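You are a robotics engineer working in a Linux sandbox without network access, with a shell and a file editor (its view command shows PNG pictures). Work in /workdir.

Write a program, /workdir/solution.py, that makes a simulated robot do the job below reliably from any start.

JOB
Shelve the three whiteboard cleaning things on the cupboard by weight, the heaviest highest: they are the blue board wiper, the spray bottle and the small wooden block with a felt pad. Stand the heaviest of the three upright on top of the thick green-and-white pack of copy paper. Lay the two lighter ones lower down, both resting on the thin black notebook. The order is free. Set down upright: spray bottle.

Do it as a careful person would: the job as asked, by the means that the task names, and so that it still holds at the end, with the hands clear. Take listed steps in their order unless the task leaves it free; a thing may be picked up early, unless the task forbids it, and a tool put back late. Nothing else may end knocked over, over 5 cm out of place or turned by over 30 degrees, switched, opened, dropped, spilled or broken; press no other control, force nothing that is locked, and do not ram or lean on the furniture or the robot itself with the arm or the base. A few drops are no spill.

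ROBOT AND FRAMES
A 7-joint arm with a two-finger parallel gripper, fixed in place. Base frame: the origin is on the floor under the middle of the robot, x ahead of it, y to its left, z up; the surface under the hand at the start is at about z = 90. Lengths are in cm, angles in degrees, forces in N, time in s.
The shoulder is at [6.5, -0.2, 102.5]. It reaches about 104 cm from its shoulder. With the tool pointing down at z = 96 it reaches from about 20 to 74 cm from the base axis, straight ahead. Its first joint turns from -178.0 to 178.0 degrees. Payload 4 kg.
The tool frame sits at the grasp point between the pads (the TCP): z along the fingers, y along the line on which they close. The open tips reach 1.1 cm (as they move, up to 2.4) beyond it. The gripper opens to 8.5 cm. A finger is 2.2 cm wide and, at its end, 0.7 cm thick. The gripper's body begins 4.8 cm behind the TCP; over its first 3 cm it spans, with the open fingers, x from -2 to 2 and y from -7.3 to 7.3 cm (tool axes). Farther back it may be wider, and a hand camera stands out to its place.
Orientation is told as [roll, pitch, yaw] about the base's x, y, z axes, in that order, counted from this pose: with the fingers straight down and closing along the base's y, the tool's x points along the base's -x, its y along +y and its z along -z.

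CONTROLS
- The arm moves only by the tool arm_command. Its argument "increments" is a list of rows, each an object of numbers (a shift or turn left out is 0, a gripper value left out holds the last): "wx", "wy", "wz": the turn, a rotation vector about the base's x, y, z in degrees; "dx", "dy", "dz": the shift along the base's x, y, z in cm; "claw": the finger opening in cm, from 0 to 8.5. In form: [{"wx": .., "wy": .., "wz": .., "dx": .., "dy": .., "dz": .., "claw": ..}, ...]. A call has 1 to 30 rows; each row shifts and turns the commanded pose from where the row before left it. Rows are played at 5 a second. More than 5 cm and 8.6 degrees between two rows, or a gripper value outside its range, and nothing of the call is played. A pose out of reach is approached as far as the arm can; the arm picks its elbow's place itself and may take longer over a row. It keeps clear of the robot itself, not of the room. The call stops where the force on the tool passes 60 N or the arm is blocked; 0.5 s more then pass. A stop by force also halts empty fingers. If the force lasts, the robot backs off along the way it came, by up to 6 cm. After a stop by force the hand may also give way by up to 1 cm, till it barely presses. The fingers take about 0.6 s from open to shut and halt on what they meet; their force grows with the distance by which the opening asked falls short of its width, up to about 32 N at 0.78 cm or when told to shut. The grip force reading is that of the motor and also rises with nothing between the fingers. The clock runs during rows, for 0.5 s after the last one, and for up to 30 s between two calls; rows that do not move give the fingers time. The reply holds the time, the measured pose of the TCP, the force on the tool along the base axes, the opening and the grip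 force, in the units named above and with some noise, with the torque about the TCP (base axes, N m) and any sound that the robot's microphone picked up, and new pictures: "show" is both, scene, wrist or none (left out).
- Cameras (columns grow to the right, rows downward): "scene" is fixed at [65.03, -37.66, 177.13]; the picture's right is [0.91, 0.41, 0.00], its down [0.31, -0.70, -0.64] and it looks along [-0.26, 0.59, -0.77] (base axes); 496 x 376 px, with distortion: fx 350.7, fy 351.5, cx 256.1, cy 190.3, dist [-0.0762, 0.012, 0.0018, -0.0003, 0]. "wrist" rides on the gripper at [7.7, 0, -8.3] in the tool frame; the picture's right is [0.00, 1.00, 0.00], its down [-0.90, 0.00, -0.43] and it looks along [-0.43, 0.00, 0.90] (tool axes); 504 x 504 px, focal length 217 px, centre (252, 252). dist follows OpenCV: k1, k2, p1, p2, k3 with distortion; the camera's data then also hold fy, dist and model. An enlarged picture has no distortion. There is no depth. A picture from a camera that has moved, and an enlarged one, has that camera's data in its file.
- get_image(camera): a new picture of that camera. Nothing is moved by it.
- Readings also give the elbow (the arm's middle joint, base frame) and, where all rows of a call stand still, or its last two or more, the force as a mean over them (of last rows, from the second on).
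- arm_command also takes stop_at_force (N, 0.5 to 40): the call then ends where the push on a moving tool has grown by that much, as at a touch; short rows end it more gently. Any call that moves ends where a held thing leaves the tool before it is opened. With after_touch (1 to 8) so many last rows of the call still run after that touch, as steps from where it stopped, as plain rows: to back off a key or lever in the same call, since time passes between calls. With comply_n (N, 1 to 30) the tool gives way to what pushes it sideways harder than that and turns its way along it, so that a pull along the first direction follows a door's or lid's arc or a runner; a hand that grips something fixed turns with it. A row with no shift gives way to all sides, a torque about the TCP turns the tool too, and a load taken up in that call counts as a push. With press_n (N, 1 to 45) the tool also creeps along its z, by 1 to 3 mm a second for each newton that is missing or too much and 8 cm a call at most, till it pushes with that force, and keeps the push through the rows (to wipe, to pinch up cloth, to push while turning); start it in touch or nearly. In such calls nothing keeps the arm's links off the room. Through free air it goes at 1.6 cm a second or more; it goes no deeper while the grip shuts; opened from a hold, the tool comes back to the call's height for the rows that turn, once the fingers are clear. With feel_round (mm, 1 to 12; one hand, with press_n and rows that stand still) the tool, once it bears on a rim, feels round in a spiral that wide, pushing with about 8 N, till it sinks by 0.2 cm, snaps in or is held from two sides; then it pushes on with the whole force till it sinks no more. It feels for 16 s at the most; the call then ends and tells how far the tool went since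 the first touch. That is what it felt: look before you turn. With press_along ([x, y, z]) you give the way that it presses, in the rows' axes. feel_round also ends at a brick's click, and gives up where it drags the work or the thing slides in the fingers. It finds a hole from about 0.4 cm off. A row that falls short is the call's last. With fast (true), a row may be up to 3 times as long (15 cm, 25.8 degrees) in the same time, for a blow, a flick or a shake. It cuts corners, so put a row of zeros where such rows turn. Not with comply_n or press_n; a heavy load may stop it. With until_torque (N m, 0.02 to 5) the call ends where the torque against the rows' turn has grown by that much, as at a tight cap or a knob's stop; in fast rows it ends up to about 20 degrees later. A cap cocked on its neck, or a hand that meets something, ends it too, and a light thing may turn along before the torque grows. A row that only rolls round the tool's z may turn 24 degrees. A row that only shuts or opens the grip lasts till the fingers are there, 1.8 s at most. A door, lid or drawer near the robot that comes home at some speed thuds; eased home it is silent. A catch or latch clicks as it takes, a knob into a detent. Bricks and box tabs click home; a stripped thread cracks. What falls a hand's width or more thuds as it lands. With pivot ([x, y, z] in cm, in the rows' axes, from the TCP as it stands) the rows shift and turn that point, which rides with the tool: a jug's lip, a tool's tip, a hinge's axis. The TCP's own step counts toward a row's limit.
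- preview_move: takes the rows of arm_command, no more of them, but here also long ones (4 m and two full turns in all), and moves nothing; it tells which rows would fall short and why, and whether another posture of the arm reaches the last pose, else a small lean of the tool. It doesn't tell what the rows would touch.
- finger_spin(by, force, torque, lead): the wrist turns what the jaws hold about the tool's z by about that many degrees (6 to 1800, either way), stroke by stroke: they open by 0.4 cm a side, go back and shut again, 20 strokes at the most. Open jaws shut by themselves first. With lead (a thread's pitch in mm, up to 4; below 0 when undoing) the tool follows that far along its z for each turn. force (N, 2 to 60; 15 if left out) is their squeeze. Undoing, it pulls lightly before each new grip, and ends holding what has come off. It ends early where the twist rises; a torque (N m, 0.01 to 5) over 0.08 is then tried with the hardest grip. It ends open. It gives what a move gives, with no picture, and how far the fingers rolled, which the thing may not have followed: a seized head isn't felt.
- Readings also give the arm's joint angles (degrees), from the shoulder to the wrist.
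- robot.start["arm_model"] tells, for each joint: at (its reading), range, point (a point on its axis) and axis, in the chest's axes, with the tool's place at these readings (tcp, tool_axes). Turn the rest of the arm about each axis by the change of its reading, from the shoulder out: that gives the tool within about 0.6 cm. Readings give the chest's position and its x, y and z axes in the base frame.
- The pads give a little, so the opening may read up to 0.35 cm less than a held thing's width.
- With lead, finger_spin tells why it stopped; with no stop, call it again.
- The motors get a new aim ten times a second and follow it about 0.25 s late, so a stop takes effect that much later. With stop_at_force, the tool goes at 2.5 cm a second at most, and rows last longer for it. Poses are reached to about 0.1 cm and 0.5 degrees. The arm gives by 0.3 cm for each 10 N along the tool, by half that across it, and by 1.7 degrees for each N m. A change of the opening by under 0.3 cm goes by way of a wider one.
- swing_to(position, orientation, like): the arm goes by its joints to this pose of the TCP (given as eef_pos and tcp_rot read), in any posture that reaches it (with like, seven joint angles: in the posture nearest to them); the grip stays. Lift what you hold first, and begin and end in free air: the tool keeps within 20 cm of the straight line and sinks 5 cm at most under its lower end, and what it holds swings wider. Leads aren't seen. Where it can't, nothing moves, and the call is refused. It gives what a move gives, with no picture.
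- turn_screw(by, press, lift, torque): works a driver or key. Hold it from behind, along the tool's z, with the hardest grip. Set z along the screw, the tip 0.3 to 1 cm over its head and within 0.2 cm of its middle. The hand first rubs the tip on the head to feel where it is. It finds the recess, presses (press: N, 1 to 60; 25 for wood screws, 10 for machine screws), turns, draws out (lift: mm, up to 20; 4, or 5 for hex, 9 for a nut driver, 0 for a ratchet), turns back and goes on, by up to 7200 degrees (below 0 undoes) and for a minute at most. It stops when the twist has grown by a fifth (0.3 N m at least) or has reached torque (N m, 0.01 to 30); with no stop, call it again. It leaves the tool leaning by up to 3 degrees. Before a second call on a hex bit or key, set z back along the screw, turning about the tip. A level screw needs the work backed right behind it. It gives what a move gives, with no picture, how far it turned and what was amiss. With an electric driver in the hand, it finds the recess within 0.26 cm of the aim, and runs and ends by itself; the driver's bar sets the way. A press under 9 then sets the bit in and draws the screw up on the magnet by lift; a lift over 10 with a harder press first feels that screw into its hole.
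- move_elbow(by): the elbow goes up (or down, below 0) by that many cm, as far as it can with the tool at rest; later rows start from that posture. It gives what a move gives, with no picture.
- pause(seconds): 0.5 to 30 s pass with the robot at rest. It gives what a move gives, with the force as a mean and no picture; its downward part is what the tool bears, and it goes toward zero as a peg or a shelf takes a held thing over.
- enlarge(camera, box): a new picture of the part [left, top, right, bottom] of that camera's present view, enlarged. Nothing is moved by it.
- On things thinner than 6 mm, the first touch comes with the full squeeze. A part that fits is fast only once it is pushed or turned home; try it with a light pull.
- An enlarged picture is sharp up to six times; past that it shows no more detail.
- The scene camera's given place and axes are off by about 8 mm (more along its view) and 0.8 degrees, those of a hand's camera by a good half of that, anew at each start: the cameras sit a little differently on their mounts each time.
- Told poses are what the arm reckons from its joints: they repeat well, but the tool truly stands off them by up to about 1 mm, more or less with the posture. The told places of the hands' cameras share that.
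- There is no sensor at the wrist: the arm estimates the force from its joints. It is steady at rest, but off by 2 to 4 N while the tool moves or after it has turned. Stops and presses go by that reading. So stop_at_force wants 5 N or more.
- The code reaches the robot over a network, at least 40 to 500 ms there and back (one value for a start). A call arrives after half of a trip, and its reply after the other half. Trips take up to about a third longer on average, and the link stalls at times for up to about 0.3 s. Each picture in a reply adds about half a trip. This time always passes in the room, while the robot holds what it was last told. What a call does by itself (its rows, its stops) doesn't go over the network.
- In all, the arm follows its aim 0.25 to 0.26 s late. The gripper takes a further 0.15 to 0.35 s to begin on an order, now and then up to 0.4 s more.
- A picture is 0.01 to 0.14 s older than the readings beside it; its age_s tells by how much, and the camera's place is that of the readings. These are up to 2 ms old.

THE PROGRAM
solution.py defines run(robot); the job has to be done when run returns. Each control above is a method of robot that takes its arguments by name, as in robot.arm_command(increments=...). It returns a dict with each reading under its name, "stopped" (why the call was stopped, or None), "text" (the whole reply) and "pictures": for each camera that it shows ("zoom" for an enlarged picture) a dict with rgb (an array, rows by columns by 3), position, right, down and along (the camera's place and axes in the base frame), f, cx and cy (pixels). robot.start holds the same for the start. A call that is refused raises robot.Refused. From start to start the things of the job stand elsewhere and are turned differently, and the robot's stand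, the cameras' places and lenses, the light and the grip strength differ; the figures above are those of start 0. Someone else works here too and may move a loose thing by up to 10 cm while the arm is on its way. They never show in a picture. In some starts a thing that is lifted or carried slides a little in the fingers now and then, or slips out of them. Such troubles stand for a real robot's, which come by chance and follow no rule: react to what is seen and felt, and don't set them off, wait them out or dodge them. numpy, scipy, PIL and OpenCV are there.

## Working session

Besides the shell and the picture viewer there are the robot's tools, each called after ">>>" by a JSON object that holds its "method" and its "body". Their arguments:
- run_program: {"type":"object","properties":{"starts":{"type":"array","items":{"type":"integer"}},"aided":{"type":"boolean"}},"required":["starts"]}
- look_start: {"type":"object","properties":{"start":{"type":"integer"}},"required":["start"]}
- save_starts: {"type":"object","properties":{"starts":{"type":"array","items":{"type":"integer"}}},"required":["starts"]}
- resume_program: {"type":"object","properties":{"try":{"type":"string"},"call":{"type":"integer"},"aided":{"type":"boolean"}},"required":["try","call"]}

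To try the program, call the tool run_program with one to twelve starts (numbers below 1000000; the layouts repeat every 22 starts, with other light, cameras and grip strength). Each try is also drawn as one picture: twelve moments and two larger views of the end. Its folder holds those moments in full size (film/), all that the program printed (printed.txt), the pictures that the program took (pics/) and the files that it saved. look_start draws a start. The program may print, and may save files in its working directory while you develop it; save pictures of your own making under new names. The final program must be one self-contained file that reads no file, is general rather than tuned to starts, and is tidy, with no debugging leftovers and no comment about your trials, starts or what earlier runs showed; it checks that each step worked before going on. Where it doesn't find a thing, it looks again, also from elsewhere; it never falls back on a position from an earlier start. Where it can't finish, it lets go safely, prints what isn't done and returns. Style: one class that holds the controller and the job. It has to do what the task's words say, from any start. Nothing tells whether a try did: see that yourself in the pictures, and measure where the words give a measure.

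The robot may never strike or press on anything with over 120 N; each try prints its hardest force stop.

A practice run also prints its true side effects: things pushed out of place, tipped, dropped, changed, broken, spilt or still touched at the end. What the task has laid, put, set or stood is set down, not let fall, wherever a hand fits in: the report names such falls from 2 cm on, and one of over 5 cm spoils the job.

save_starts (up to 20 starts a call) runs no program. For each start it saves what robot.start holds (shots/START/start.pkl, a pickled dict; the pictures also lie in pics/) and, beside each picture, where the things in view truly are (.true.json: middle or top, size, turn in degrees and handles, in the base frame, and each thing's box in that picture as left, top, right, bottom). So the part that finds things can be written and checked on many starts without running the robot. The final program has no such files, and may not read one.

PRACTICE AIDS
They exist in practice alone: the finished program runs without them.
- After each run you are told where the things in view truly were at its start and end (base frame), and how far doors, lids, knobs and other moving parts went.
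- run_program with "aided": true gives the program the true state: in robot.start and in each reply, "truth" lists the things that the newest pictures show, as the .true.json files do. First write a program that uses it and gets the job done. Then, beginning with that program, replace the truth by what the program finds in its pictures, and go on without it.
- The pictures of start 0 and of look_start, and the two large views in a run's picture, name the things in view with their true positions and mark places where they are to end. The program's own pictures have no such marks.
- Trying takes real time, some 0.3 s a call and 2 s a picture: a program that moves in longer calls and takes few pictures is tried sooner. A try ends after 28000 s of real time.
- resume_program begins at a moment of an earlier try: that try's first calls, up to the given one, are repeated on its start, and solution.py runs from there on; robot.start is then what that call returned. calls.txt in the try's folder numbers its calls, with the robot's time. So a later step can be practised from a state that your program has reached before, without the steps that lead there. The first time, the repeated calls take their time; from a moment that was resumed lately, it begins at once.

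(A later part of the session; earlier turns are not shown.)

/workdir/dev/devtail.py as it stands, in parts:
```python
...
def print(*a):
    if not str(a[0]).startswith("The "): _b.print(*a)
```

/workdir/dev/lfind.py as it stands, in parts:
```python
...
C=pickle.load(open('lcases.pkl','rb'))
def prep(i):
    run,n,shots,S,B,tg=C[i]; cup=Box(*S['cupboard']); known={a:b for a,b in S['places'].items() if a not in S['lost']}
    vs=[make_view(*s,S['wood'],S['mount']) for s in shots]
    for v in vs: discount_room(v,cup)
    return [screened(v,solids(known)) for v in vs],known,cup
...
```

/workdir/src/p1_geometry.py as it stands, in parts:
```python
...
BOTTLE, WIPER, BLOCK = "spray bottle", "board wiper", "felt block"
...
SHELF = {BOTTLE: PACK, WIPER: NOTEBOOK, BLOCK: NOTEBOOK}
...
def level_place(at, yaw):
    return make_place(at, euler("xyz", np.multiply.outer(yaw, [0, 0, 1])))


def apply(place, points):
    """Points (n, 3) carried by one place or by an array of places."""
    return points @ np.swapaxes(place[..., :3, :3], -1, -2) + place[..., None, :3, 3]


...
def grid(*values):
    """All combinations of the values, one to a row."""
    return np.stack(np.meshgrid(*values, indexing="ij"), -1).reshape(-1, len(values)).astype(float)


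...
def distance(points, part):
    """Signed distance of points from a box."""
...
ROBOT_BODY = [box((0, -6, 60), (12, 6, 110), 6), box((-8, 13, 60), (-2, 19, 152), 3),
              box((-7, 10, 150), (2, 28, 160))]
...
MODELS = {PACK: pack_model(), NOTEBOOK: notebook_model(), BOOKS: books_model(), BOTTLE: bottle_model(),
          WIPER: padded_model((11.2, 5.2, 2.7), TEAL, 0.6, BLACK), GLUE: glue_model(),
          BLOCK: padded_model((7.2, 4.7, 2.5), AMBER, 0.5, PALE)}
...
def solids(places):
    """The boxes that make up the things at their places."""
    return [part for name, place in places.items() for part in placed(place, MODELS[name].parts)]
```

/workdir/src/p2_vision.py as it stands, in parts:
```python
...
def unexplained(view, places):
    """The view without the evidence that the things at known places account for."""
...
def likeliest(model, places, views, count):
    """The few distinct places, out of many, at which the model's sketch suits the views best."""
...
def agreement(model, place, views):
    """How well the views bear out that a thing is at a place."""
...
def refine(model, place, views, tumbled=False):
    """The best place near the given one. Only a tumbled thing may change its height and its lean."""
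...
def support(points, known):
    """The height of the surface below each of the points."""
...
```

```bash
cd /workdir; cat src/p3_plan.py
```

```text
# ---------------------------------------------------------------------------------------- planning

STAND_OFF, LIFT, ROOMY = 10.0, 3.5, 3.0
HEAD, NECK = 2.4, 2.7
UP = np.array([0, 0, 1.0, 0, 0, 0])

Grip = namedtuple("Grip", "pose opening width score")
Load = namedtuple("Load", "name seat rest width opening")


def backed_off(poses, by):
    """The poses drawn back along their fingers."""
    poses = np.array(poses, float)
    poses[..., :3] -= by * tool_place(poses)[..., :3, 2]
    return poses


def way_in(poses):
    """Tool places on the straight way in to each pose, and on the lift above it."""
    steps = [backed_off(poses, by) for by in (0, 1.5, 3, 5, 7.5, STAND_OFF)]
    return tool_place(steps + [poses + LIFT / 2 * UP, poses + LIFT * UP])


def reach(places, obstacles):
    """Per column of places, the least room in the joints; negative where the forearm comes near something."""
    joints, elbows = posture(places)
    return np.minimum(joint_room(joints), 10 * (forearm_clearance(places, elbows, obstacles) - 1.5)).min(0)


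def hold(name, place, pose, width):
    """A thing as it sits in the shut fingers, which turn flat sides square to their pads."""
    if name != BOTTLE:
        seat = np.linalg.inv(tool_place(pose * [1, 1, 1, 1, 0, 1])) @ place
        return Load(name, seat, rest_of(name, place), width, min(width + 2, OPEN))
    if width == HEAD:
        place = place @ level_place((0, 0, 0), wrap(2 * (pose[3] - heading(place[:3, 0]))) / 2)
    return Load(name, np.linalg.inv(tool_place(pose)) @ place, np.eye(4), width, width + (4 if width == HEAD else 1.8))


def slab_grips(name, place):
    """Ways to take a box from above: poses, the width between the fingers, and how much each is liked."""
    hull = placed(place, [MODELS[name].hull])[0]
    vertical = np.abs(hull.place[2, :3]).argmax()
    for across, along in permutations(set(range(3)) - {vertical}):
        width, spare = 2 * hull.half[across], max(hull.half[along] - 1.7, 0)
        if width > OPEN - 1:
            continue
        shift, raised, flip, roll, tilt = grid(np.linspace(-spare, spare, 7 if spare > 1 else 3), [0, 0.7, 1.3],
                                               [0, 180], range(-15, 16, 5), [0, -10, 10, -20, 20, -30, 30, 45]).T
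        poses = backed_off(np.column_stack([hull.place[:3, 3] + np.outer(shift, hull.place[:3, along]),
                                            heading(hull.place[:3, along]) + flip, roll, tilt]), 1.0)
        balls = hand_balls(width)
        tips = (apply(tool_place(poses), balls[:, :3])[..., 2] - balls[:, 3]).min(1)
        poses[:, 2] += ground(name, place) + 0.4 + raised - tips
        liking = -0.09 * np.abs(roll) - 0.012 * np.abs(tilt - 5) - 0.1 * shift ** 2 - 2 * raised
        yield tool_pose(tool_place(poses)), width, liking


def bottle_grips(place, obstacles):
    """Ways to take the bottle, by the flats of its head or by the neck under its collar, never by the trigger.

    Steep grips are liked best, since out of them a slipping bottle drops onto its foot. The fingers may meet
    the head askew if the bottle has room to turn. At the neck, the trigger should point away from the hand.
    """
    if upright(place):
        yaw, tilt = grid([0, 180], range(-25, 71, 5)).T
        height = np.maximum(18.8 + 2.35 * np.cos(np.radians(tilt)) + 1.1 * np.sin(np.radians(np.abs(tilt))), 20.9)
        for skew in range(-45, 46, 15):
            turning = place @ level_place((0, 0, 0), np.linspace(0, skew, 5))
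            gaps = clearance(turning, fill_with_balls(MODELS[BOTTLE].parts), obstacles)
            if gaps.min() > min(gaps[0] - 0.1, 0.5):
                head = np.column_stack([0 * yaw, 0 * yaw, height, yaw + skew, 0 * yaw, tilt])
                yield tool_pose(place @ tool_place(head)), HEAD, -0.025 * np.abs(tilt) - 0.035 * abs(skew)
        yaw, tilt = grid(range(-90, 91, 10), [70, 80, 90]).T
    else:
        yaw, tilt = grid(range(-180, 180, 10), [60, 70, 80, 90, 100, 115, -60, -75, -90, -105]).T
    neck = np.column_stack([0 * yaw, 0 * yaw, 16.1 - 1.1 / np.abs(np.sin(np.radians(tilt))), yaw, 0 * yaw, tilt])
    away = tool_place(neck)[:, 0, 2]
    neck, liking = neck[away > -0.4], np.minimum(away[away > -0.4], 0.7) - 3.8
    for shallower in (0.4, 1.0, 1.4, 1.7):
        yield tool_pose(place @ tool_place(backed_off(neck, shallower))), NECK, liking - shallower ** 3 / 3


def rank_grips(name, place, obstacles, floor):
    """The grips on a thing that the arm reaches with the hand clear of all else, best first."""
    parts, plays, grips = placed(place, MODELS[name].parts), np.array([0.55, 0.8, 1.1, 1.6, 2.4, 3]), []
    for poses, width, liking in bottle_grips(place, obstacles) if name == BOTTLE else slab_grips(name, place):
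        room = reach(way_in(poses), obstacles)
        some = (room > 0) & (np.abs(poses[:, 4]) < 50)
        way, openings = way_in(poses)[:, some], np.minimum(width + 2 * plays, OPEN)
        around = np.array([clearance(way, hand_balls(opening), obstacles).min(0) for opening in openings])
        own = np.array([clearance(way[:6], hand_balls(opening), parts).min(0) for opening in openings])
        if name == BOTTLE and width == NECK:
            own = np.minimum(own, 2 * clearance(way[0], hand_balls(width), parts[2:4]))
        scores = (2 * np.sqrt(np.clip(around, 0, ROOMY)) + 1.5 * np.sqrt(np.clip(own, 0, 1.6)) + 0.01 * plays[:, None]
                  + np.minimum(room[some], 15) / 15 + liking[some])
        scores[(around < 0.2) | (own < 0.35) | (clearance(way[0], hand_balls(width), floor) < 0.3)] = -np.inf
        grips += [Grip(pose, openings[best], width, score)
                  for pose, best, score in zip(poses[some], scores.argmax(0), scores.max(0)) if score > -np.inf]
    return sorted(grips, key=lambda grip: -grip.score)


def righting(load, pose, obstacles, floor):
    """Poses that raise a fallen bottle about the edge of its foot, as far as there is room, and their score."""
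    place = tool_place(pose) @ load.seat
    lean, hinge = np.arccos(place[2, 2]), np.cross(place[:3, 2], [0, 0, 1])
    around = np.linspace(0, 2 * np.pi, 25)
    rim = np.column_stack([3.8 * np.cos(around), 2.3 * np.sin(around), 0 * around])
    edge = min(apply(place, rim), key=lambda point: point[2])
    shares, body, options = np.linspace(0, 1, 20), fill_with_balls(MODELS[BOTTLE].parts), []
    for twist in range(-90, 91, 30):
        turns = Rotation.from_rotvec(np.outer(shares * lean, hinge / length(hinge))).as_matrix()
        places = level_place(edge, twist * shares ** 2) @ make_place(axes=turns) @ make_place(-edge) @ place
        places[:, 2, 3] += edge[2] + 0.3 * shares - apply(places, rim)[..., 2].min(1)
        tools = places @ np.linalg.inv(load.seat)
        poses, room = tool_pose(tools), reach(tools[None], obstacles + floor)
        hand, own = clearance(tools, hand_balls(load.width), obstacles + floor), clearance(places, body, obstacles)
        smooth = np.append(True, strides(poses) < 8)
        count = max(np.cumprod(smooth & (room > 0) & (hand > min(hand[0] - 0.1, 1))
                               & (own > min(own[0] - 0.3, 0.5))).sum(), 1)
        score = -3 * np.sin(min(lean * (1 - shares[count - 1]), np.pi / 2)) - 0.005 * abs(twist)
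        options.append((poses[:count], score))
    return max(options, key=lambda option: option[1])


def varied(grips, count):
    """The first few grips that each differ clearly from those before."""
    chosen = []
    for grip in grips:
        if len(chosen) < count and all(strides([grip.pose, other.pose])[0] > 2 for other in chosen):
            chosen.append(grip)
    return chosen


def inset(places, name, shelf, shelf_place):
    """How far inside the shelf's edges a thing lies at each of the places."""
    foot = corners(MODELS[name].parts[-1])
    local = apply(np.linalg.inv(shelf_place) @ places, foot)[..., :2]
    return (MODELS[shelf].hull.half[:2] - np.abs(local)).min((-1, -2))


def shelf_spots(name, rest, shelf_place, leave_room):
    """Places for a thing on its shelf, and how much each is liked."""
    shelf = SHELF[name]
    half = MODELS[shelf].hull.half
    if name == BOTTLE:
        spots = grid(np.arange(-10, 11, 2.5), np.arange(-6, 7, 2), [2 * half[2]], range(0, 360, 15))
    else:
        spots = grid(np.arange(-6, 6.5, 1), np.arange(-4, 4.5, 1), [2 * half[2]], range(0, 360, 15))
    places = shelf_place @ level_place(spots[:, :3], spots[:, 3]) @ rest
    inside = inset(places, name, shelf, shelf_place)
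    if name == BOTTLE:
        liking = 0.4 * np.minimum(inside - 5, 0) - 0.05 * length(spots[:, :2])
    else:
        liking = 1.2 * np.minimum(inside - 2, 0) + 0.1 * np.minimum(inside - 4, 0)
    if leave_room:
        along = apply(np.linalg.inv(shelf_place) @ places, corners(MODELS[name].hull))[..., 0]
        liking += 0.6 * np.minimum(np.maximum(along.min(1), -along.max(1)) - 2.3, 0)
    usable = inside > (2 if name == BOTTLE else 0.5)
    return places[usable], liking[usable]


def free_spots(near, rest, cupboard):
    """Places for a thing on the cupboard top, and how much each is liked."""
    spots = grid(*(np.arange(8 - half, half - 8, 3) for half in cupboard.half[:2]), [TOP / 2], range(0, 360, 30))
    places = cupboard.place @ level_place(spots[:, :3], spots[:, 3]) @ rest
    return places, -0.05 * length(places[:, :3, 3] - near[:3, 3])


def best_release(load, spots, liking, obstacles, start):
    """The best pose and opening for setting the load down at one of the spots, or None; scores are at most 0."""
    poses = tool_pose(spots @ np.linalg.inv(load.seat))
    room = reach(way_in(poses)[[0, 5, 7]], obstacles)
    twist = poses[:, 3] - heading(poses[:, :3] - SHOULDER) - start[3] + heading(start[:3] - SHOULDER)
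    scores = liking + np.minimum(room - 15, 0) / 12 - 0.003 * np.abs(twist)
    order = [index for index in np.argsort(-scores) if room[index] > 0]
    best = None
    for first in range(0, len(order), 80):
        some = order[first:first + 80]
        if best and best.score >= scores[some[0]]:
            break
        own = clearance(spots[some], fill_with_balls(MODELS[load.name].parts), obstacles)
        around = clearance(way_in(poses[some]), hand_balls(load.opening), obstacles).min(0)
        gap = np.minimum(own, around)
        total = np.where(gap > 0.5, scores[some] + 0.6 * np.minimum(gap - ROOMY, 0), -np.inf)
        if total.max() > (best.score if best else -np.inf):
            best = Grip(poses[some][total.argmax()], load.opening, load.width, total.max())
    return best


def lookout(azimuth, radius=44, height=36, tilt=15):
    """A pose high over the cupboard from which the hand camera looks down on it."""
    x, y, _ = SHOULDER + radius * level_place((0, 0, 0), azimuth)[:3, 0]
    return np.array([x, y, TOP + height, azimuth, 0, tilt])


def strides(poses):
    """The lengths of the steps between poses, with turning counted as travel of the hand."""
    steps = np.diff(poses, axis=-2)
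    return np.hypot(length(steps[..., :3]), 0.15 * length(steps[..., 3:]))


def plan_route(start, goal, opening, load, obstacles, cupboard):
    """Waypoints from start to goal that keep the hand and its load clear and in reach, or None.

    A load is kept low and over the cupboard, and is taken round tall things rather than over them.
    """
    balls = hand_balls(opening)
    if load:
        carried = fill_with_balls(placed(load.seat, MODELS[load.name].parts))
        balls = np.vstack([balls, carried])
    tall = [part._replace(half=part.half + [0, 0, 99]) for part in obstacles if part.half[2] > 4]
    everything = obstacles + [cupboard]
    end_gaps = clearance(tool_place([start, goal]), balls, everything)
    least_room = min(reach(tool_place([[start], [goal]]), obstacles)[0] - 1, 0)

    def judge(routes, samples):
        """The cost of each route, and whether it may be driven."""
        legs = np.linspace(routes[:, :-1], routes[:, 1:], samples, endpoint=False, axis=2)
        poses = np.concatenate([legs.reshape(len(routes), -1, 6), routes[:, -1:]], axis=1)
        steps, places = strides(poses), tool_place(poses[:, 1:])
        gone = np.cumsum(steps, axis=1)
        gaps = clearance(places, balls, everything)
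        wanted, needed = (np.minimum(np.minimum(end_gaps[0] + rate * gone, end_gaps[1] + rate * (gone[:, -1:] - gone)),
                                     most) for rate, most in ((0.4, ROOMY), (0.05, 1.5)))
        room = reach(places[None], obstacles)
        wound = (np.abs(np.diff(posture(places)[0], axis=1)) > 120).any((1, 2))
        toll = 1 + 3 * np.maximum(wanted - gaps, 0) + 60 * np.maximum(needed - gaps, 0)
        toll += 0.1 * np.maximum(8 - room, 0) + 6 * np.maximum(least_room + 1 - room, 0)
        if load:
            middle = apply(places, carried[:, :3].mean(0)[None])[..., 0, :]
            edge = distance(middle, cupboard._replace(half=cupboard.half + [0, 0, 99]))
            over = np.min([distance(middle, part) for part in tall], axis=0)
            toll += 0.25 * (middle[..., 2] - TOP) + 1.5 * np.maximum(edge + 8, 0) + 2 * np.maximum(7 - over, 0)
        fit = (gaps > needed - 0.25).all(1) & (room > least_room).all(1) & ~wound
        return (toll * steps).sum(1) + 1e4 * wound, fit, (wanted - gaps).max(1)

    direct = np.array([start, goal])
    _, fit, squeeze = judge(direct[None], 80)
    if fit[0] and squeeze[0] < 0.5 and (not load or strides(direct)[0] < 15):
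        return direct
    rng = np.random.default_rng()
    spread = np.outer([0, 1, 1, 1, 0], [8, 8, 6, 25, 0, 0] if load else [8, 8, 8, 25, 3, 12])
    for _ in range(3):
        routes = np.linspace(start, goal, 5) + np.zeros((6, 1, 1))
        routes[2:, 1], routes[2:, 3] = start, goal
        for route, height in zip(routes[1:], (26, 0, 14, 20, 28)):
            route[1:4, 2] = np.maximum(route[1:4, 2], TOP + height)
        for size in (1.5, 1.2, 1, 0.8, 0.6, 0.5, 0.4, 0.3, 0.2, 0.15, 0.1):
            noise = size * spread * rng.normal(size=(42, 5, 6)) * (rng.random((42, 5, 1)) < 0.6)
            routes = np.vstack([routes, np.repeat(routes, 7, axis=0) + noise])
            routes = routes[np.unique(judge(routes, 8)[0], return_index=True)[1][:6]]
        choices = [routes[0][[0, *kept, 4]] for count in range(4) for kept in combinations((1, 2, 3), count)]
        verdicts = [judge(route[None], 120 // (len(route) - 1)) for route in choices]
        costs = [cost[0] * (1 + 0.03 * len(route)) if fit[0] else np.inf
                 for route, (cost, fit, _) in zip(choices, verdicts)]
        if min(costs) < np.inf:
            return choices[np.argmin(costs)]
    return None
```

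```bash
cd /workdir; sed -n 1,330p src/p4_job.py
```

```text
# ----------------------------------------------------------------------------------------- the job

HOP, TOUCH, HIGH = 25.0, 6.0, TOP + 32
TRIES = 10


class Setback(Exception):
    """A step did not work out and has to be planned anew."""


class Shelver:
    """Drives the arm, keeps track of the things on the cupboard and shelves them."""

    def __init__(self, robot):
        self.robot = robot
        self.reading = robot.start
        self.aim = self.tool
        self.load = None
        self.wood = self.mount = self.cupboard = None
        self.places = {}
        self.lost = set(MODELS)
        self.sightings = {name: [] for name in MODELS}
        self.handled, self.stowed = set(), set()
        self.surveys = 0

    # ---- moving

    @property
    def tool(self):
        return make_place(self.reading["eef_pos"], euler("xyz", self.reading["tcp_rot"]) * [-1, 1, -1])

    @property
    def pose(self):
        return tool_pose(self.aim)

    @property
    def opening(self):
        return float(np.clip(round(self.reading["grip_width"], 1), 0, OPEN))

    def play(self, poses, **guard):
        """Moves through poses, one to a row, and tells whether it got to the last; a touch ends it earlier."""
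        rows = []
        for place in tool_place(poses):
            turn = Rotation.from_matrix(place[:3, :3] @ self.aim[:3, :3].T).as_rotvec(degrees=True)
            shift = place[:3, 3] - self.aim[:3, 3]
            rows.append(dict(zip(("dx", "dy", "dz", "wx", "wy", "wz"), map(float, (*shift, *turn)))))
            self.aim = place
        self.reading = self.robot.arm_command(increments=rows, **guard)
        stopped, miss = self.reading["stopped"] or "", self.tool - self.aim
        arrived = not stopped and length(miss[:3, 3]) < 0.7 and np.abs(miss[:3, :3]).max() < 0.05
        if not arrived:
            self.aim = self.tool
        if self.load and ("left the tool" in stopped or self.opening < 1):
            name = self.load.name
            self.lose(name)
            raise Setback(f"the {name} slipped out of the fingers")
        if not arrived and "as much as was asked" not in stopped and "left the tool" not in stopped:
            raise Setback(stopped or "the arm fell short of its aim")
        return arrived

    def move(self, goal, pace):
        """Goes straight to a pose, starting and ending gently, at most pace cm to a row."""
        while True:
            step = goal - self.pose
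            rows = max(1.6 * length(step[:3]) / pace, 1.6 * np.abs(step[3:]).sum() / min(8, 4 * pace), 2)
            calls = np.ceil(rows / 30)
            eased = (1 - np.cos(np.linspace(0, np.pi, int(np.ceil(rows / calls)) + 1)[1:])) / 2
            if self.play(self.pose + np.outer(eased / calls, step)) and calls == 1:
                return

    def feel_toward(self, goal, pace):
        """Creeps toward a pose and tells whether it met something; a touch counts if it recurs at the same spot."""
        touched = None
        while True:
            rows = int(np.clip(np.ceil(strides([self.pose, goal])[0] / pace), 2, 30))
            if self.play(np.linspace(self.pose, goal, rows + 1)[1:], stop_at_force=TOUCH):
                return False
            if touched is not None and length(self.pose[:3] - touched) < 0.3:
                return True
            touched = self.pose[:3]

    def set_fingers(self, opening):
        self.reading = self.robot.arm_command(increments=[{"claw": float(opening)}, {}])

    def travel(self, goal, watched=()):
        """Follows a planned route to a pose, looking about on the way; False if a watched thing has moved."""
        while True:
            route = plan_route(self.pose, goal, self.opening, self.load, self.obstacles(), self.cupboard)
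            if route is None:
                raise Setback("no clear route was found")
            hops = [np.linspace(start, end, int(stride / HOP) + 2)[1:]
                    for start, end, stride in zip(route, route[1:], strides(route))]
            for pose in np.vstack(hops):
                self.move(pose, 1.5 if self.load else 4.0)
                moved = self.look()
                if moved:
                    break
            if moved & set(watched):
                return False
            if np.allclose(pose, goal):
                return True

    def withdraw(self):
        """Draws the hand back along its fingers, as far as there is room, and looks at what it leaves."""
        poses = np.array([backed_off(self.pose, by) for by in np.linspace(0, STAND_OFF, 11)])
        places, obstacles = tool_place(poses), self.obstacles()
        gaps, room = clearance(places, hand_balls(self.opening), obstacles), reach(places[None], obstacles)
        clear = np.cumprod((gaps > min(gaps[0], 1) - 0.9) & (room > min(room[0], 0) - 2) & (poses[:, 2] < HIGH + 6))
        if clear.sum() > 1:
            self.move(poses[clear.sum() - 1], 1.5)
        self.look()

    def rise(self):
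        """Raises the hand well above the things, turning the arm away from the robot's mast if it is near."""
        outward = self.pose[:3] - SHOULDER
        high = lookout(min(heading(outward), 55), length(outward[:2]), max(HIGH, self.pose[2]) - TOP)
        self.move(np.append(high[:3], self.pose[3:]), 3.0)

    def swing(self, pose):
        """Goes by the joints to a pose in free air, ending with the elbow up."""
        place = tool_place(pose)
        angles = Rotation.from_matrix(place[:3, :3] * [-1, 1, -1]).as_euler("xyz", degrees=True)
        try:
            self.reading = self.robot.swing_to(position=pose[:3].tolist(), orientation=angles.tolist(),
                                               like=posture(place)[0].tolist())
            self.aim = self.tool
        except self.robot.Refused:
            self.move(pose, 4.0)

    def unwind(self):
        """While near upright, the upper arm can spin toward the end of its range; it is turned back in free air."""
        if abs(self.reading["joint angles"][2]) > 60:
            self.succeeds(self.move, self.pose + max(HIGH - self.pose[2], 0) * UP, 3.0)
            if self.pose[2] > HIGH - 2:
                self.swing(lookout(np.clip(heading(self.pose[:3] - SHOULDER), -70, 70)))

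    # ---- seeing

    def last_seen(self, *left_out):
        return {name: place for name, place in self.places.items() if name not in left_out}

    def known(self, *left_out):
        return self.last_seen(*self.lost, *left_out)

    def obstacles(self, *left_out):
        """The robot's body, the wall and each thing where it was last seen, without the load."""
        wall = placed(self.cupboard.place, [box((-150, self.cupboard.half[1], 0), (150, 60, 150))])
        return ROBOT_BODY + wall + solids(self.last_seen(self.load and self.load.name, *left_out))

    def surroundings(self, name):
        """The obstacles round a thing, and the boxes that it rests on."""
        body = placed(self.places[name], MODELS[name].parts)[-1].place[None, :3, 3]
        under = {other: place for other, place in self.known(name).items()
                 if TOP < support(body, {other: place})[0] < body[0, 2]}
        return self.obstacles(name, *under), [self.cupboard] + solids(under)

    def lose(self, name):
        """Notes that a thing is no longer where it was thought to be; a load is presumed to have dropped."""
        if self.load and name == self.load.name:
            place = self.tool @ self.load.seat
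            place[2, 3] += support(place[None, :3, 3], self.known(name))[0] - ground(name, place)
            self.places[name], self.load = place, None
        self.lost.add(name)
        self.sightings[name] = []

    def snapshot(self):
        return self.robot.get_image(camera="wrist")["pictures"]["wrist"], self.tool, self.opening

    def look(self):
        """Takes a picture, follows the things in it and returns the names of those that have moved."""
        view = make_view(*self.snapshot(), self.wood, self.mount)
        discount_room(view, self.cupboard)
        if self.load and self.load.name == BOTTLE:
            self.load = self.load._replace(seat=swung_seat(self.tool, self.load.seat, view))
        held = {self.load.name: self.tool @ self.load.seat} if self.load else {}
        self.places.update(held)
        view.evidence[:, silhouette(view, map(corners, solids(held)), 8)] = 0
        moved = {name for name in self.known(*held)
                 if not self.confirm(name, screened(view, solids(self.last_seen(name))))}
        for name in moved:
            self.lose(name)
        for name in self.lost:
            self.sightings[name] = self.sightings[name][-4:] + [view]
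        for name in filter((moved - self.stowed).__contains__, MODELS):
            self.find_nearby(name)
        return moved

    def confirm(self, name, view):
        """Improves a thing's place with a new view; False if the view shows that it isn't there any more."""
        model, place, views = MODELS[name], self.places[name], self.sightings[name][-4:] + [view]
        before = agreement(model, place, [view])
        if before.seen < IN_VIEW:
            return True
        fitted = refine(model, place, [view])
        after = agreement(model, fitted, [view])
        self.trace("confirm", name, before, after, moved_by(name, place, fitted), len(views) > 1 and sameness(model, place, views[-2:]))  # DEV
        gain = (after.mean - before.mean) * min(before.seen, after.seen)
        amiss = after.mean < ABSENT or (gain > 0.2 and moved_by(name, place, fitted) > 1.5)
        if amiss and (len(views) < 2 or sameness(model, place, views[-2:]) < SAME):
            return False
        self.sightings[name] = views
        self.places[name] = settle(name, place, [view for view in views if agreement(model, place, [view]).mean > 0])
        return True

    def find(self, name, rests, region):
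        self.sightings[name] = [screened(view, solids(self.known())) for view in self.sightings[name]]
        place = locate(name, rests, region, self.sightings[name], self.known())
        self.trace("find", name, place)  # DEV
        if place is not None:
            self.places[name] = place
            self.lost.discard(name)

    def find_nearby(self, name):
        """Searches for a thing that has been shifted a little."""
        place = self.places[name]
        self.find(name, [rest_of(name, place)], Box(make_place(place[:3, 3]), np.full(3, 13.0), 0.0))

    def find_lost(self):
        """Searches the whole cupboard. A thing that has been handled, or is long missing, may have fallen over."""
        for name in filter(self.lost.__contains__, MODELS):
            rests = MODELS[name].rests
            self.find(name, rests if name in self.handled or self.surveys > 2 else rests[:1], self.cupboard)

    def find_room(self, shots, mount):
        """Finds the cupboard and its colour in the snapshots, and returns them as views."""
        self.wood = wood_colour([shot[0] for shot in shots])
        views = [make_view(*shot, self.wood, mount) for shot in shots]
        self.cupboard = find_cupboard(views)
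        if self.cupboard is None:
            raise Setback("the cupboard was not seen")
        return views

    def lookouts(self):
        """Three poses that overlook the cupboard, the nearer end first; they differ from survey to survey."""
        shift, *stance = [(0, 44, 36, 15), (-8, 48, 38, 24), (5, 41, 35, 8)][self.surveys % 3]
        spots = apply(self.cupboard.place, np.outer([-0.55, 0, 0.55], [self.cupboard.half[0], 0, 0]))
        poses = [lookout(azimuth, *stance) for azimuth in np.clip(heading(spots - SHOULDER) + shift, -76, 76)]
        return min(poses, poses[::-1], key=lambda order: length(order[0][:2] - self.pose[:2]))

    def get_bearings(self):
        """Overlooks the cupboard, calibrates the hand camera on it and finds the things."""
        shots = [self.snapshot()]
        self.succeeds(self.rise)
        self.swing(lookout(np.clip(heading(self.pose[:3] - SHOULDER), -35, 35)))
        shots.append(self.snapshot())
        self.find_room(shots, np.eye(4))
        for pose in self.lookouts():
            self.move(pose, 4.0)
            shots.append(self.snapshot())
        views = self.find_room(shots, np.eye(4))
        mount = fit_mount(grain_matches([shot[0] for shot in shots], views, self.cupboard))
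        views = self.find_room(shots, mount)
        for view in views:
            discount_room(view, self.cupboard)
        self.mount, self.sightings = mount, {name: views for name in MODELS}
        self.find_lost()

    def survey(self):
        """Looks the whole cupboard over again, from other places than the last time."""
        self.surveys += 1
        for pose in self.lookouts():
            self.travel(pose)
            self.unwind()
            if self.opening < OPEN - 0.5:
                self.set_fingers(OPEN)
        self.find_lost()

    # ---- shelving

    def shelved(self, name):
        """Whether a thing has been set down and the pictures show it wholly on its shelf, the bottle upright."""
        shelf = SHELF[name]
        if name not in self.stowed or {name, shelf} & self.lost:
            return False
        place = self.places[name]
        return inset(place, name, shelf, self.places[shelf]) > 0 and (name != BOTTLE or upright(place))

    def choose_release(self, load, start):
        """How to set a load on its shelf, leaving room for what is still to come there; None if it can't be."""
        shelf = SHELF[load.name]
        waiting = [name for name in SHELF if name != load.name and SHELF[name] == shelf and not self.shelved(name)]
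        spots = shelf_spots(load.name, load.rest, self.places[shelf], bool(waiting))
        return best_release(load, *spots, self.obstacles(load.name, shelf), start)

    def choose_grip(self, name):
        """The grip that is best for taking a thing and for setting it down again."""
        place, best, best_score = self.places[name], None, -np.inf
        for grip in varied(rank_grips(name, place, *self.surroundings(name)), 25):
            if grip.score <= best_score:
                break
            load = hold(name, place, grip.pose, grip.width)
            release = self.choose_release(load, grip.pose)
            score = grip.score + (release.score if release else -5)
            if name == BOTTLE and not upright(place):
                score += righting(load, grip.pose, *self.surroundings(name))[1]
            if score > best_score:
                best, best_score = grip, score
        if best is None:
            self.lose(name)
            raise Setback(f"no grip on the {name} was found")
        return best

    def reach_for(self, name, grip):
        """Brings the open fingers round a thing, steering by pictures."""
        in_thing = np.linalg.inv(self.places[name]) @ tool_place(grip.pose)
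        self.set_fingers(grip.opening)
        if not self.travel(backed_off(grip.pose, STAND_OFF), [name]):
            raise Setback(f"the {name} is no longer where it was")
        for left in np.linspace(STAND_OFF, 0, 5)[1:]:
            pose = tool_pose(self.places[name] @ in_thing)
            if clearance(way_in(pose), hand_balls(grip.opening), self.surroundings(name)[0]).min() < -0.2:
                raise Setback(f"the way to the {name} is not clear")
            if self.feel_toward(backed_off(pose, left), 0.5):
                raise Setback(f"the hand touched something on its way to the {name}")
            if name in self.look():
                raise Setback(f"the {name} is no longer where it was")

    def pick_up(self, name):
        """Takes a thing, checks by the fingers' width that they hold it, and lifts it."""
        grip = self.choose_grip(name)
        self.trace("grip", name, grip)  # DEV
        self.handled.add(name)
        self.reach_for(name, grip)
        self.set_fingers(0)
        self.stowed.discard(name)
        if abs(self.opening - grip.width) > 0.8:
            self.set_fingers(grip.opening)
            self.lose(name)
            raise Setback(f"the fingers did not close on the {name} as expected")
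        self.load = hold(name, self.places[name], self.pose, grip.width)
```

```bash
cd /workdir; sed -n 331,800p src/p4_job.py
```

```text
        if name == BOTTLE and not upright(self.places[name]):
            for pose in righting(self.load, self.pose, *self.surroundings(name))[0][1:]:
                self.move(pose, 1.5)
        self.move(self.pose + LIFT * UP, 0.8)
        self.look()

    def set_down(self, release):
        """Lowers the load till it bears on something, lets go and draws back."""
        name = self.load.name
        if not self.feel_toward(release.pose - 1.2 * UP, 0.25):
            self.move(release.pose + LIFT * UP, 1.0)
            raise Setback(f"nothing was felt under the {name}")
        self.places[name], self.sightings[name], self.load = tool_place(release.pose) @ self.load.seat, [], None
        self.stowed.add(name)
        self.set_fingers(release.opening)
        if name == BOTTLE and release.width == NECK:
            # The fingers have room to open wide only below the trigger.
            self.feel_toward(release.pose - 1.4 * UP, 0.25)
            self.set_fingers(OPEN)
            self.feel_toward(release.pose - 2.1 * UP, 0.25)
        self.withdraw()

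    def put_away(self, aside=False):
        """Carries the load to its shelf, or else to a free part of the cupboard top, and sets it down there."""
        name = self.load.name
        for _ in range(TRIES):
            seat = self.load.seat
            release = None if aside or SHELF[name] in self.lost else self.choose_release(self.load, self.pose)
            if release is None:
                spots = free_spots(self.tool @ seat, self.load.rest, self.cupboard)
                release = best_release(self.load, *spots, self.obstacles(), self.pose)
            self.trace("release", name, release)  # DEV
            if release and self.travel(release.pose + LIFT * UP, MODELS) and moved_by(name, seat, self.load.seat) < 1.5:
                self.set_down(release)
                return
        raise Setback(f"no spot for the {name} was found")

    def shelve(self, name):
        """One try at getting a thing onto its shelf."""
        self.unwind()
        if {name, SHELF[name]} & self.lost:
            self.survey()
        missing = {name, SHELF[name]} & self.lost
        if missing:
            raise Setback(f"not seen: {', '.join(sorted(missing))}")
        if not self.shelved(name):
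            self.pick_up(name)
            self.put_away()

    def let_go(self):
        """Lowers the load straight down till it bears on whatever is below, and opens the fingers."""
        below = ground(self.load.name, self.tool @ self.load.seat) - TOP
        try:
            self.feel_toward(self.pose - (below + 1.2) * UP, 0.25)
        finally:
            self.lose(self.load.name)
            self.set_fingers(min(self.opening + 2, OPEN))

    def succeeds(self, step, *arguments):
        try:
            step(*arguments)
            return True
        except (Setback, self.robot.Refused) as setback:
            print(f"Setback: {setback}")
            return False

    def attempt(self, step, *arguments):
        """Carries out a step; after a setback, it frees the hand and gets it clear."""
        if self.succeeds(step, *arguments) or self.mount is None:
            return
        if self.load and self.succeeds(self.put_away, True):
            return
        if self.load:
            self.succeeds(self.let_go)
        self.succeeds(self.withdraw)

    def work(self):
        for _ in range(3):
            if self.mount is None:
                self.attempt(self.get_bearings)
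        tries = dict.fromkeys(SHELF, 0 if self.mount is not None else TRIES)

        def due():
            return [name for name in SHELF if tries[name] < TRIES and not self.shelved(name)]

        if due() and self.lost:
            self.attempt(self.survey)
        while due():
            name = min(due(), key=lambda name: tries[name] // 4)
            tries[name] += 1
            self.attempt(self.shelve, name)
            if not due():
                self.attempt(self.survey)
        for name in SHELF:
            print(f"The {name} is on the {SHELF[name]}." if self.shelved(name)
                  else f"Not done: the {name} is not known to be on the {SHELF[name]}.")


def run(robot):
    Shelver(robot).work()
```

```bash
cd /workdir; cat dev/lfind.py; cat dev/ed.py; cat dev/build.py; cat dev/x_tip.py; ls dev runs | head -150
```

```text
from lg import *
from viz import label,draw,dots
cv2.setNumThreads(1)
C=pickle.load(open('lcases.pkl','rb'))
def prep(i):
    run,n,shots,S,B,tg=C[i]; cup=Box(*S['cupboard']); known={a:b for a,b in S['places'].items() if a not in S['lost']}
    vs=[make_view(*s,S['wood'],S['mount']) for s in shots]
    for v in vs: discount_room(v,cup)
    return [screened(v,solids(known)) for v in vs],known,cup
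def one(i):
    run,n,shots,S,B,tg=C[i]; vs,known,cup=prep(i); t=time.process_time()
    p=locate(BOTTLE,MODELS[BOTTLE].rests,cup,vs,known)
    if p is None: print(i,run,n,len(vs),'NONE',flush=True); return
    print(i,run,n,len(vs),'mid',((p@MODELS[BOTTLE].hull.place)[:3,3]-B['centre']).round(1),'trig',(apply(p,np.array([[4.0,0,18]]))[0]-tg).round(1),'tilt %.0f/%d'%(np.degrees(np.arccos(p[2,2].clip(-1,1))),B['tilt']),np.round([agreement(MODELS[BOTTLE],p,[v]).mean for v in vs],1),'%.0fs'%(time.process_time()-t),flush=True)
    return p
if __name__=='__main__':
    from multiprocessing import Pool
    ids=[int(a) for a in sys.argv[1:]] or range(len(C))
    with Pool(2) as p: R=p.map(one,ids,1)
    if len(ids)<4:
        rows=[]
        for i,p in zip(ids,R):
            vs=prep(i)[0]; ims=[]
            for v,s in list(zip(vs,C[i][2]))[-5:]:
                lb=label(v._replace(evidence=v.evidence/LEVELS))
                if p is not None: draw(lb,v,BOTTLE,p)
                ims.append(np.vstack([s[0]['rgb'],lb]))
            rows.append(np.hstack(ims+[ims[0]*0]*(5-len(ims))))
        cv2.imwrite('/workdir/my/viz.png',cv2.resize(np.vstack(rows),None,fx=.7,fy=.7,interpolation=cv2.INTER_AREA)[...,::-1])
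def sub(p,*pairs):
    import glob
    p=glob.glob(f'/workdir/src/{p}*')[0]; s=open(p).read()
    for a,b in pairs:
        assert s.count(a)==1,(p,a,s.count(a)); s=s.replace(a,b)
    open(p,'w').write(s)
def between(p,a,b,new):
    import glob
    p=glob.glob(f'/workdir/src/{p}*')[0]; s=open(p).read(); assert s.count(a)==1,(a,s.count(a))
    i=s.index(a); j=s.index(b,i+1) if b else len(s); open(p,'w').write(s[:i]+new+s[j:])
import glob,sys
src='\n\n\n'.join(open(f).read().strip('\n') for f in sorted(glob.glob('/workdir/src/p*.py')))+'\n'
if 'final' in sys.argv: src=''.join(l for l in src.splitlines(True) if not l.rstrip().endswith('# DEV'))
else:
    src+=open('/workdir/dev/devtail.py').read()
    for a in sys.argv[1:]: src+=open(a).read()
open('/workdir/solution.py','w').write(src); compile(src,'solution.py','exec'); print(len(src.splitlines()),'lines')
def _hook(s):
    orig=s.put_away; done=[]
    def put_away(aside=False):
        if done or s.load.name!=BOTTLE: return orig(aside)
        done.append(1); rng=np.random.default_rng(int(s.robot.start['pictures']['wrist']['rgb'].sum()))
        rel=s.choose_release(s.load,s.pose); route=plan_route(s.pose,rel.pose+LIFT*UP,s.opening,s.load,s.obstacles(),s.cupboard)
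        cum=np.r_[0,np.cumsum(strides(route))]; d=cum[-1]*rng.uniform(0.15,0.75)
        for p in route[1:][cum[1:]<d]: s.move(p,2)
        s.move(np.array([np.interp(d,cum,c) for c in route.T]),2)
        place=s.tool@s.load.seat; body=fill_with_balls(MODELS[BOTTLE].parts); opts=[]
        for a in rng.permutation(np.arange(0,360,15)):
            u=level_place((0,0,0),a)[:3,0]; R=Rotation.from_rotvec(np.radians(36)*np.cross([0,0,1],u)).as_matrix(); piv=place[:3,3]+[0,0,8]
            new=make_place(piv,R)@make_place(-piv)@place; t=(new@np.linalg.inv(s.load.seat))[None]; end=new[:3,3]+np.outer(np.linspace(0,23,9),u); end[:,2]=95
            if reach(t[None],s.obstacles())[0]>3 and clearance(t,hand_balls(5.),s.obstacles()+[s.cupboard])[0]>1 and clearance(new[None],body,s.obstacles())[0]>0.3 and distance(end[5]-[0,0,20],s.cupboard)<0 and distance(end,solids({GLUE:s.places[GLUE]})[0]).min()>7: opts.append((a,t[0]))
        s.move(tool_pose(opts[0][1]),1.5); s.lose(BOTTLE); s.set_fingers(8.5); raise Setback("TIPPED toward %d"%opts[0][0])
    s.put_away=put_away
    del SHELF[WIPER],SHELF[BLOCK]
dev:
audit.py
base.py
berr.py
bg.py
bg2.py
blk.py
blk2.py
bt.py
build.py
calib.py
colstat.py
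colstat2.py
common.py
conf.py
data.py
devtail.py
drift.py
ed.py
expo.py
faces.py
gw.py
hue.pkl
hue.py
inhand.py
j1.py
jt.py
lb.py
lcases.pkl
lcases.py
lfind.py
lg.py
mem.py
ng.py
rect.py
rep2.py
replay.pkl
replay.py
seat.py
seat2.py
show.py
side.py
tp.py
tv.py
viz.py
viz2.py
x_rel.py
x_slip.py
x_tip.py

runs:
003_start18
004_start18
005_start18
006_start18
006_start40
006_start62
007_start0
007_start1
007_start10
007_start11
007_start12
007_start13
007_start18
007_start2
007_start3
007_start5
007_start6
007_start8
008_start18
009_start0
009_start1
009_start2
009_start3
009_start5
009_start6
010_start5
011_start1
011_start11
011_start15
011_start19
011_start5
011_start62
011_start7
011_start8
012_start12
012_start13
012_start14
012_start3
012_start5
012_start8
013_start10
013_start12
013_start13
013_start14
013_start16
013_start17
013_start20
013_start21
013_start4
013_start9
014_start47
014_start49
014_start50
014_start51
014_start59
014_start64
014_start65
014_start69
014_start71
014_start72
014_start73
014_start81
015_start22
015_start26
015_start28
015_start29
015_start32
015_start33
015_start39
015_start41
015_start47
015_start49
015_start59
015_start71
016_start1
016_start12
016_start13
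016_start14
016_start16
016_start2
016_start20
016_start21
016_start8
016_start9
017_start14
018_start14
018_start21
018_start23
018_start24
018_start30
018_start34
018_start35
018_start38
018_start40
018_start9
```

```bash
cd /workdir/dev; cat lg.py | head -30; cat > dbg1.py <<'E'
from lfind import *
import sys
for i in map(int,sys.argv[1:]):
    run,n,shots,S,B,tg=C[i]; views,known,region=prep(i); name=BOTTLE
    print(i,run,n,B['centre'],B['tilt'],tg)
    model, others = MODELS[name], solids(known)
    views = [unexplained(view, known) for view in views]
    step = np.clip(0.7 * model.hull.half[:2].min(), 1, 3)
    spots = grid(*(np.arange(-half, half, step) for half in region.half[:2]), [0], range(0, model.period, 20))
    level = level_place(apply(region.place, spots[:, :3]) * [1, 1, 0], spots[:, 3])
    for k,rest in enumerate(model.rests):
        places = level @ rest
        middles = apply(places, model.parts[-1].place[None, :3, 3])[:, 0]
        heights = support(middles, known if name in SHELF else {})
        places[:, 2, 3] += heights
        middles[:, 2] += heights
        free = np.all([distance(middles, part) > model.hull.half.min() - 1 for part in others + ROBOT_BODY], axis=0)
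        for place in likeliest(model, places[free], views, 4):
            p = refine(model, place, views); a=agreement(model,p,views)
            q = refine(model,p,views,True) if k else p; b=agreement(model,q,views)
            print(k,np.round(a,2),np.round(b,2),'mid',((q@model.hull.place)[:3,3]-B['centre']).round(1),'trig',(apply(q,np.array([[4.0,0,18]]))[0]-tg).round(1),np.round([agreement(model,q,[v]).mean for v in views],1),np.round([agreement(model,q,[v]).total for v in views],2))
E
python3 dbg1.py 34 > o1.txt & python3 dbg1.py 26 > o2.txt; wait; cat o1.txt o2.txt
```

```text
from common import *
def load(run): return pickle.load(open(sorted(glob.glob(f'/workdir/runs/*{run}/log.pkl'))[-1],'rb'))
def toolof(r): return make_place(r["eef_pos"], euler("xyz", r["tcp_rot"]) * [-1, 1, -1])
if __name__=='__main__':
  L=load(sys.argv[1]); lo,hi=(int(sys.argv[2]),int(sys.argv[3])) if len(sys.argv)>3 else (0,9999); n=-1; conf=''; T={}; full='-v' in sys.argv
  for name,k,r,t in L:
    if name!='trace': n+=1
    if 'truth' in r: T.update(truth_places(r['truth']))
    if not lo<=n<=hi: continue
    if name=='trace':
        if k[0]=='confirm': conf+=' %s %.2f>%.2f(%.1f) %.1f;'%(k[1][:4],k[2][0],k[3][0],k[2][1],k[4]); continue
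    if conf and full: print('     ',conf)
    conf=''
    if name=='trace':
        if k[0]=='find': print('   find',k[1],None if k[2] is None else (k[2][:3,3],k[2][2,2].round(1),err(k[1],k[2],T[k[1]]) if k[1] in T else ''))
        elif k[0] in('grip','release'): print('  ',k[0],k[1],k[2][0].round(1),np.round(k[2][1:],1))
        else: print('  ',*k)
    elif 'eef_pos' in r:
        inc=k.get('increments',[])
        print(n,name[:5],len(inc) or '','claw' if inc and 'claw' in inc[0] else 'G' if 'stop_at_force' in k else '','t%.0f'%r['clock'],*( ('F',r['mean force']) if name=='pause' else (tool_pose(toolof(r)).round(1),'w',r['grip_width'],'fz',r['ft_force'][2])),(r.get('stopped') or '')[:60])
    else: print(n,name[:9],r.get('refused',''))
34 018_start38 65 [54.1, 36.6, 92.8] 89 [52.4, 43.9, 92.8]
0 [-0.11  3.67  6.15] [-0.11  3.67  6.15] mid [-0.3 -4.7  8.5] trig [ -0.2 -14.6  15.2] [ 1.  -0.5 -0.1 -0.6 -0. ] [ 6.28 -0.08 -0.01 -0.04 -0.  ]
0 [0. 0. 0.] [0. 0. 0.] mid [-47.   39.5   8.5] trig [-47.2  34.7  15.2] [0. 0. 0. 0. 0.] [0. 0. 0. 0. 0.]
0 [0. 0. 0.] [0. 0. 0.] mid [-46.9  38.7   8.5] trig [-44.4  28.4  15.2] [0. 0. 0. 0. 0.] [0. 0. 0. 0. 0.]
0 [0. 0. 0.] [0. 0. 0.] mid [-45.9  40.9   8.5] trig [-42.6  36.3  15.2] [0. 0. 0. 0. 0.] [0. 0. 0. 0. 0.]
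1 [0.72 4.87 0.28] [0.71 4.96 0.3 ] mid [-1.2 -1.2 -0.3] trig [-6.2 -5.3  0.2] [0.8 0.7 0.7 0.7 0.6] [0.15 0.06 0.03 0.03 0.02]
1 [0.19 4.89 0.12] [0.54 4.14 0.19] mid [-0.5  1.5 -2.2] trig [  7.1 -10.1  -0.9] [0.6 0.6 0.5 0.5 0.5] [0.1  0.04 0.02 0.02 0.01]
1 [0.72 4.87 0.28] [0.71 4.96 0.3 ] mid [-1.2 -1.3 -0.3] trig [-6.2 -5.3  0.2] [0.8 0.7 0.7 0.7 0.6] [0.15 0.06 0.03 0.03 0.02]
1 [0.2  4.87 0.12] [0.6  3.92 0.2 ] mid [-1.   1.3 -2.7] trig [ 7.  -9.8 -1.2] [0.7 0.6 0.6 0.6 0.5] [0.11 0.04 0.02 0.02 0.01]
2 [0.8  4.84 0.31] [0.84 4.88 0.34] mid [ 0.1 -0.1 -0.3] trig [-0.  -0.2  0. ] [0.9 0.8 0.8 0.8 0.8] [0.17 0.07 0.04 0.04 0.02]
2 [0.81 4.84 0.31] [0.84 4.88 0.34] mid [ 0.1 -0.1 -0.3] trig [-0.  -0.2  0. ] [0.9 0.8 0.8 0.8 0.8] [0.17 0.07 0.04 0.04 0.02]
2 [0.25 4.98 0.14] [0.65 4.14 0.24] mid [-1.6  0.2 -1.8] trig [  1.1 -13.2   2.3] [0.7 0.7 0.7 0.6 0.5] [0.13 0.05 0.03 0.02 0.01]
2 [0.36 4.79 0.14] [0.84 4.88 0.34] mid [ 0.1 -0.1 -0.3] trig [-0.  -0.2  0. ] [0.9 0.8 0.8 0.8 0.8] [0.17 0.07 0.04 0.04 0.02]
3 [0.05 0.35 0.  ] [0.05 0.42 0.  ] mid [-49.4  35.7   9.8] trig [-43.8  23.2  13.5] [0.  0.  0.  0.  0.1] [0. 0. 0. 0. 0.]
3 [0.06 0.2  0.  ] [0.05 0.41 0.  ] mid [-47.4  34.2   9.5] trig [-42.8  22.1  14.4] [0.  0.  0.  0.  0.1] [0. 0. 0. 0. 0.]
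3 [0.05 0.26 0.  ] [0.06 0.29 0.  ] mid [ 24.4 -23.6   7.1] trig [ 23.6 -36.   11.9] [0.  0.  0.1 0.  0. ] [0. 0. 0. 0. 0.]
3 [0.13 0.03 0.  ] [0.13 0.03 0.  ] mid [-38.3  34.1   6.3] trig [-37.5  20.8  10.7] [0.  0.  0.  0.  0.1] [0. 0. 0. 0. 0.]
4 [0.08 0.19 0.  ] [0.14 0.24 0.  ] mid [ 26.3 -25.6   7.2] trig [ 23.8 -29.1  12.1] [0.  0.  0.1 0.  0. ] [0. 0. 0. 0. 0.]
4 [0.11 0.12 0.  ] [0.05 0.7  0.  ] mid [20.  -0.2  7.6] trig [17.1 -2.4 10.5] [ 0.   0.1 -0.6  0.   0. ] [ 0.  0. -0.  0.  0.]
4 [0.04 0.14 0.  ] [0.05 0.73 0.  ] mid [20.2  0.   7.2] trig [17.3 -2.1 10. ] [ 0.   0.1 -0.7  0.   0. ] [ 0.  0. -0.  0.  0.]
4 [0.06 0.23 0.  ] [0.05 0.26 0.  ] mid [-42.5  30.4  11. ] trig [-46.6  22.4  15.6] [0.  0.  0.  0.  0.1] [0. 0. 0. 0. 0.]
26 018_start23 35 [56.8, 39.6, 95.7] 72 [64.0, 39.2, 97.7]
0 [0.05 3.54 0.  ] [0.05 3.54 0.  ] mid [-1.6 -0.9  5.5] trig [-11.8   0.3  10.3] [-0.1 -0.2  0.1  0.4] [-0.   -0.01  0.    0.01]
0 [0.05 3.54 0.  ] [0.05 3.54 0.  ] mid [-1.4 -1.   5.5] trig [-11.6   0.2  10.3] [-0.1 -0.2  0.1  0.4] [-0.   -0.01  0.01  0.01]
0 [0.04 3.29 0.  ] [0.04 3.29 0.  ] mid [ 0.3 -1.4  5.5] trig [-3.9 -1.7 10.3] [-0.  -0.1  0.   0.4] [-0.   -0.    0.    0.01]
0 [0.02 3.32 0.  ] [0.02 3.32 0.  ] mid [-1.9 -2.3  5.5] trig [-8.8 -5.  10.3] [ 0.1  0.1 -0.2  0.2] [ 0.01  0.   -0.01  0.  ]
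1 [0.43 3.06 0.05] [0.67 3.81 0.11] mid [-0.   0.1 -0. ] trig [-0.   0.2 -0. ] [0.7 0.7 0.7 0.7] [0.04 0.03 0.03 0.02]
1 [0.56 2.21 0.04] [0.67 3.81 0.11] mid [-0.   0.1  0. ] trig [-0.   0.2 -0. ] [0.7 0.7 0.6 0.7] [0.04 0.03 0.03 0.02]
1 [0.56 2.19 0.04] [0.67 3.81 0.11] mid [-0.   0.1  0. ] trig [-0.   0.2 -0. ] [0.7 0.7 0.6 0.7] [0.04 0.03 0.03 0.02]
1 [0.51 2.14 0.04] [0.67 3.81 0.11] mid [-0.   0.1  0. ] trig [-0.   0.2 -0. ] [0.7 0.7 0.6 0.7] [0.04 0.03 0.03 0.02]
2 [0.65 2.46 0.06] [0.58 3.64 0.09] mid [-0.5 -1.1 -1.3] trig [-2.8 -6.2 -3.2] [0.6 0.6 0.6 0.6] [0.03 0.02 0.02 0.01]
2 [0.65 2.45 0.06] [0.58 3.65 0.09] mid [-0.5 -1.1 -1.3] trig [-2.8 -6.3 -3.2] [0.6 0.6 0.6 0.6] [0.03 0.02 0.02 0.01]
2 [0.66 2.18 0.05] [0.58 3.63 0.09] mid [-0.6 -1.1 -1.2] trig [-2.7 -6.2 -3.2] [0.6 0.6 0.6 0.6] [0.03 0.02 0.02 0.01]
2 [0.48 2.15 0.04] [0.52 3.91 0.09] mid [-0.9 -1.4 -0. ] trig [-4.  -6.8  0.1] [0.5 0.5 0.5 0.5] [0.03 0.02 0.02 0.01]
3 [0.21 3.57 0.04] [0.67 3.81 0.11] mid [-0.   0.1 -0. ] trig [-0.   0.2 -0.1] [0.7 0.7 0.6 0.7] [0.04 0.03 0.03 0.02]
3 [0.05 0.38 0.  ] [0.05 0.49 0.  ] mid [-53.   36.    3.9] trig [-57.8  31.    6.3] [0.  0.  0.  0.1] [0. 0. 0. 0.]
3 [0.05 0.52 0.  ] [0.05 0.56 0.  ] mid [-54.6  35.6   3.6] trig [-58.2  31.2   6. ] [0.  0.  0.  0.1] [0. 0. 0. 0.]
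3 [0.17 3.55 0.04] [0.67 3.81 0.11] mid [-0.   0.1  0. ] trig [-0.1  0.2 -0. ] [0.7 0.7 0.6 0.7] [0.04 0.03 0.03 0.02]
4 [0.19 3.72 0.04] [0.59 3.81 0.09] mid [-1.1 -1.3  1. ] trig [-5.1 -4.9  4.4] [0.7 0.7 0.4 0.5] [0.04 0.02 0.02 0.01]
4 [0.09 3.72 0.02] [0.59 3.82 0.09] mid [-1.1 -1.3  1. ] trig [-5.1 -4.9  4.4] [0.7 0.7 0.4 0.5] [0.04 0.02 0.02 0.01]
4 [-0.07  3.73 -0.01] [0.03 3.7  0.01] mid [-0.9  0.9  1.4] trig [-3.9  4.   4.8] [ 0.1  0.1 -0.  -0. ] [ 0.  0. -0. -0.]
4 [0.1  3.65 0.02] [0.53 3.91 0.09] mid [-0.9 -1.4 -0.1] trig [-3.9 -6.8 -0. ] [0.5 0.5 0.5 0.5] [0.03 0.02 0.02 0.01]
```

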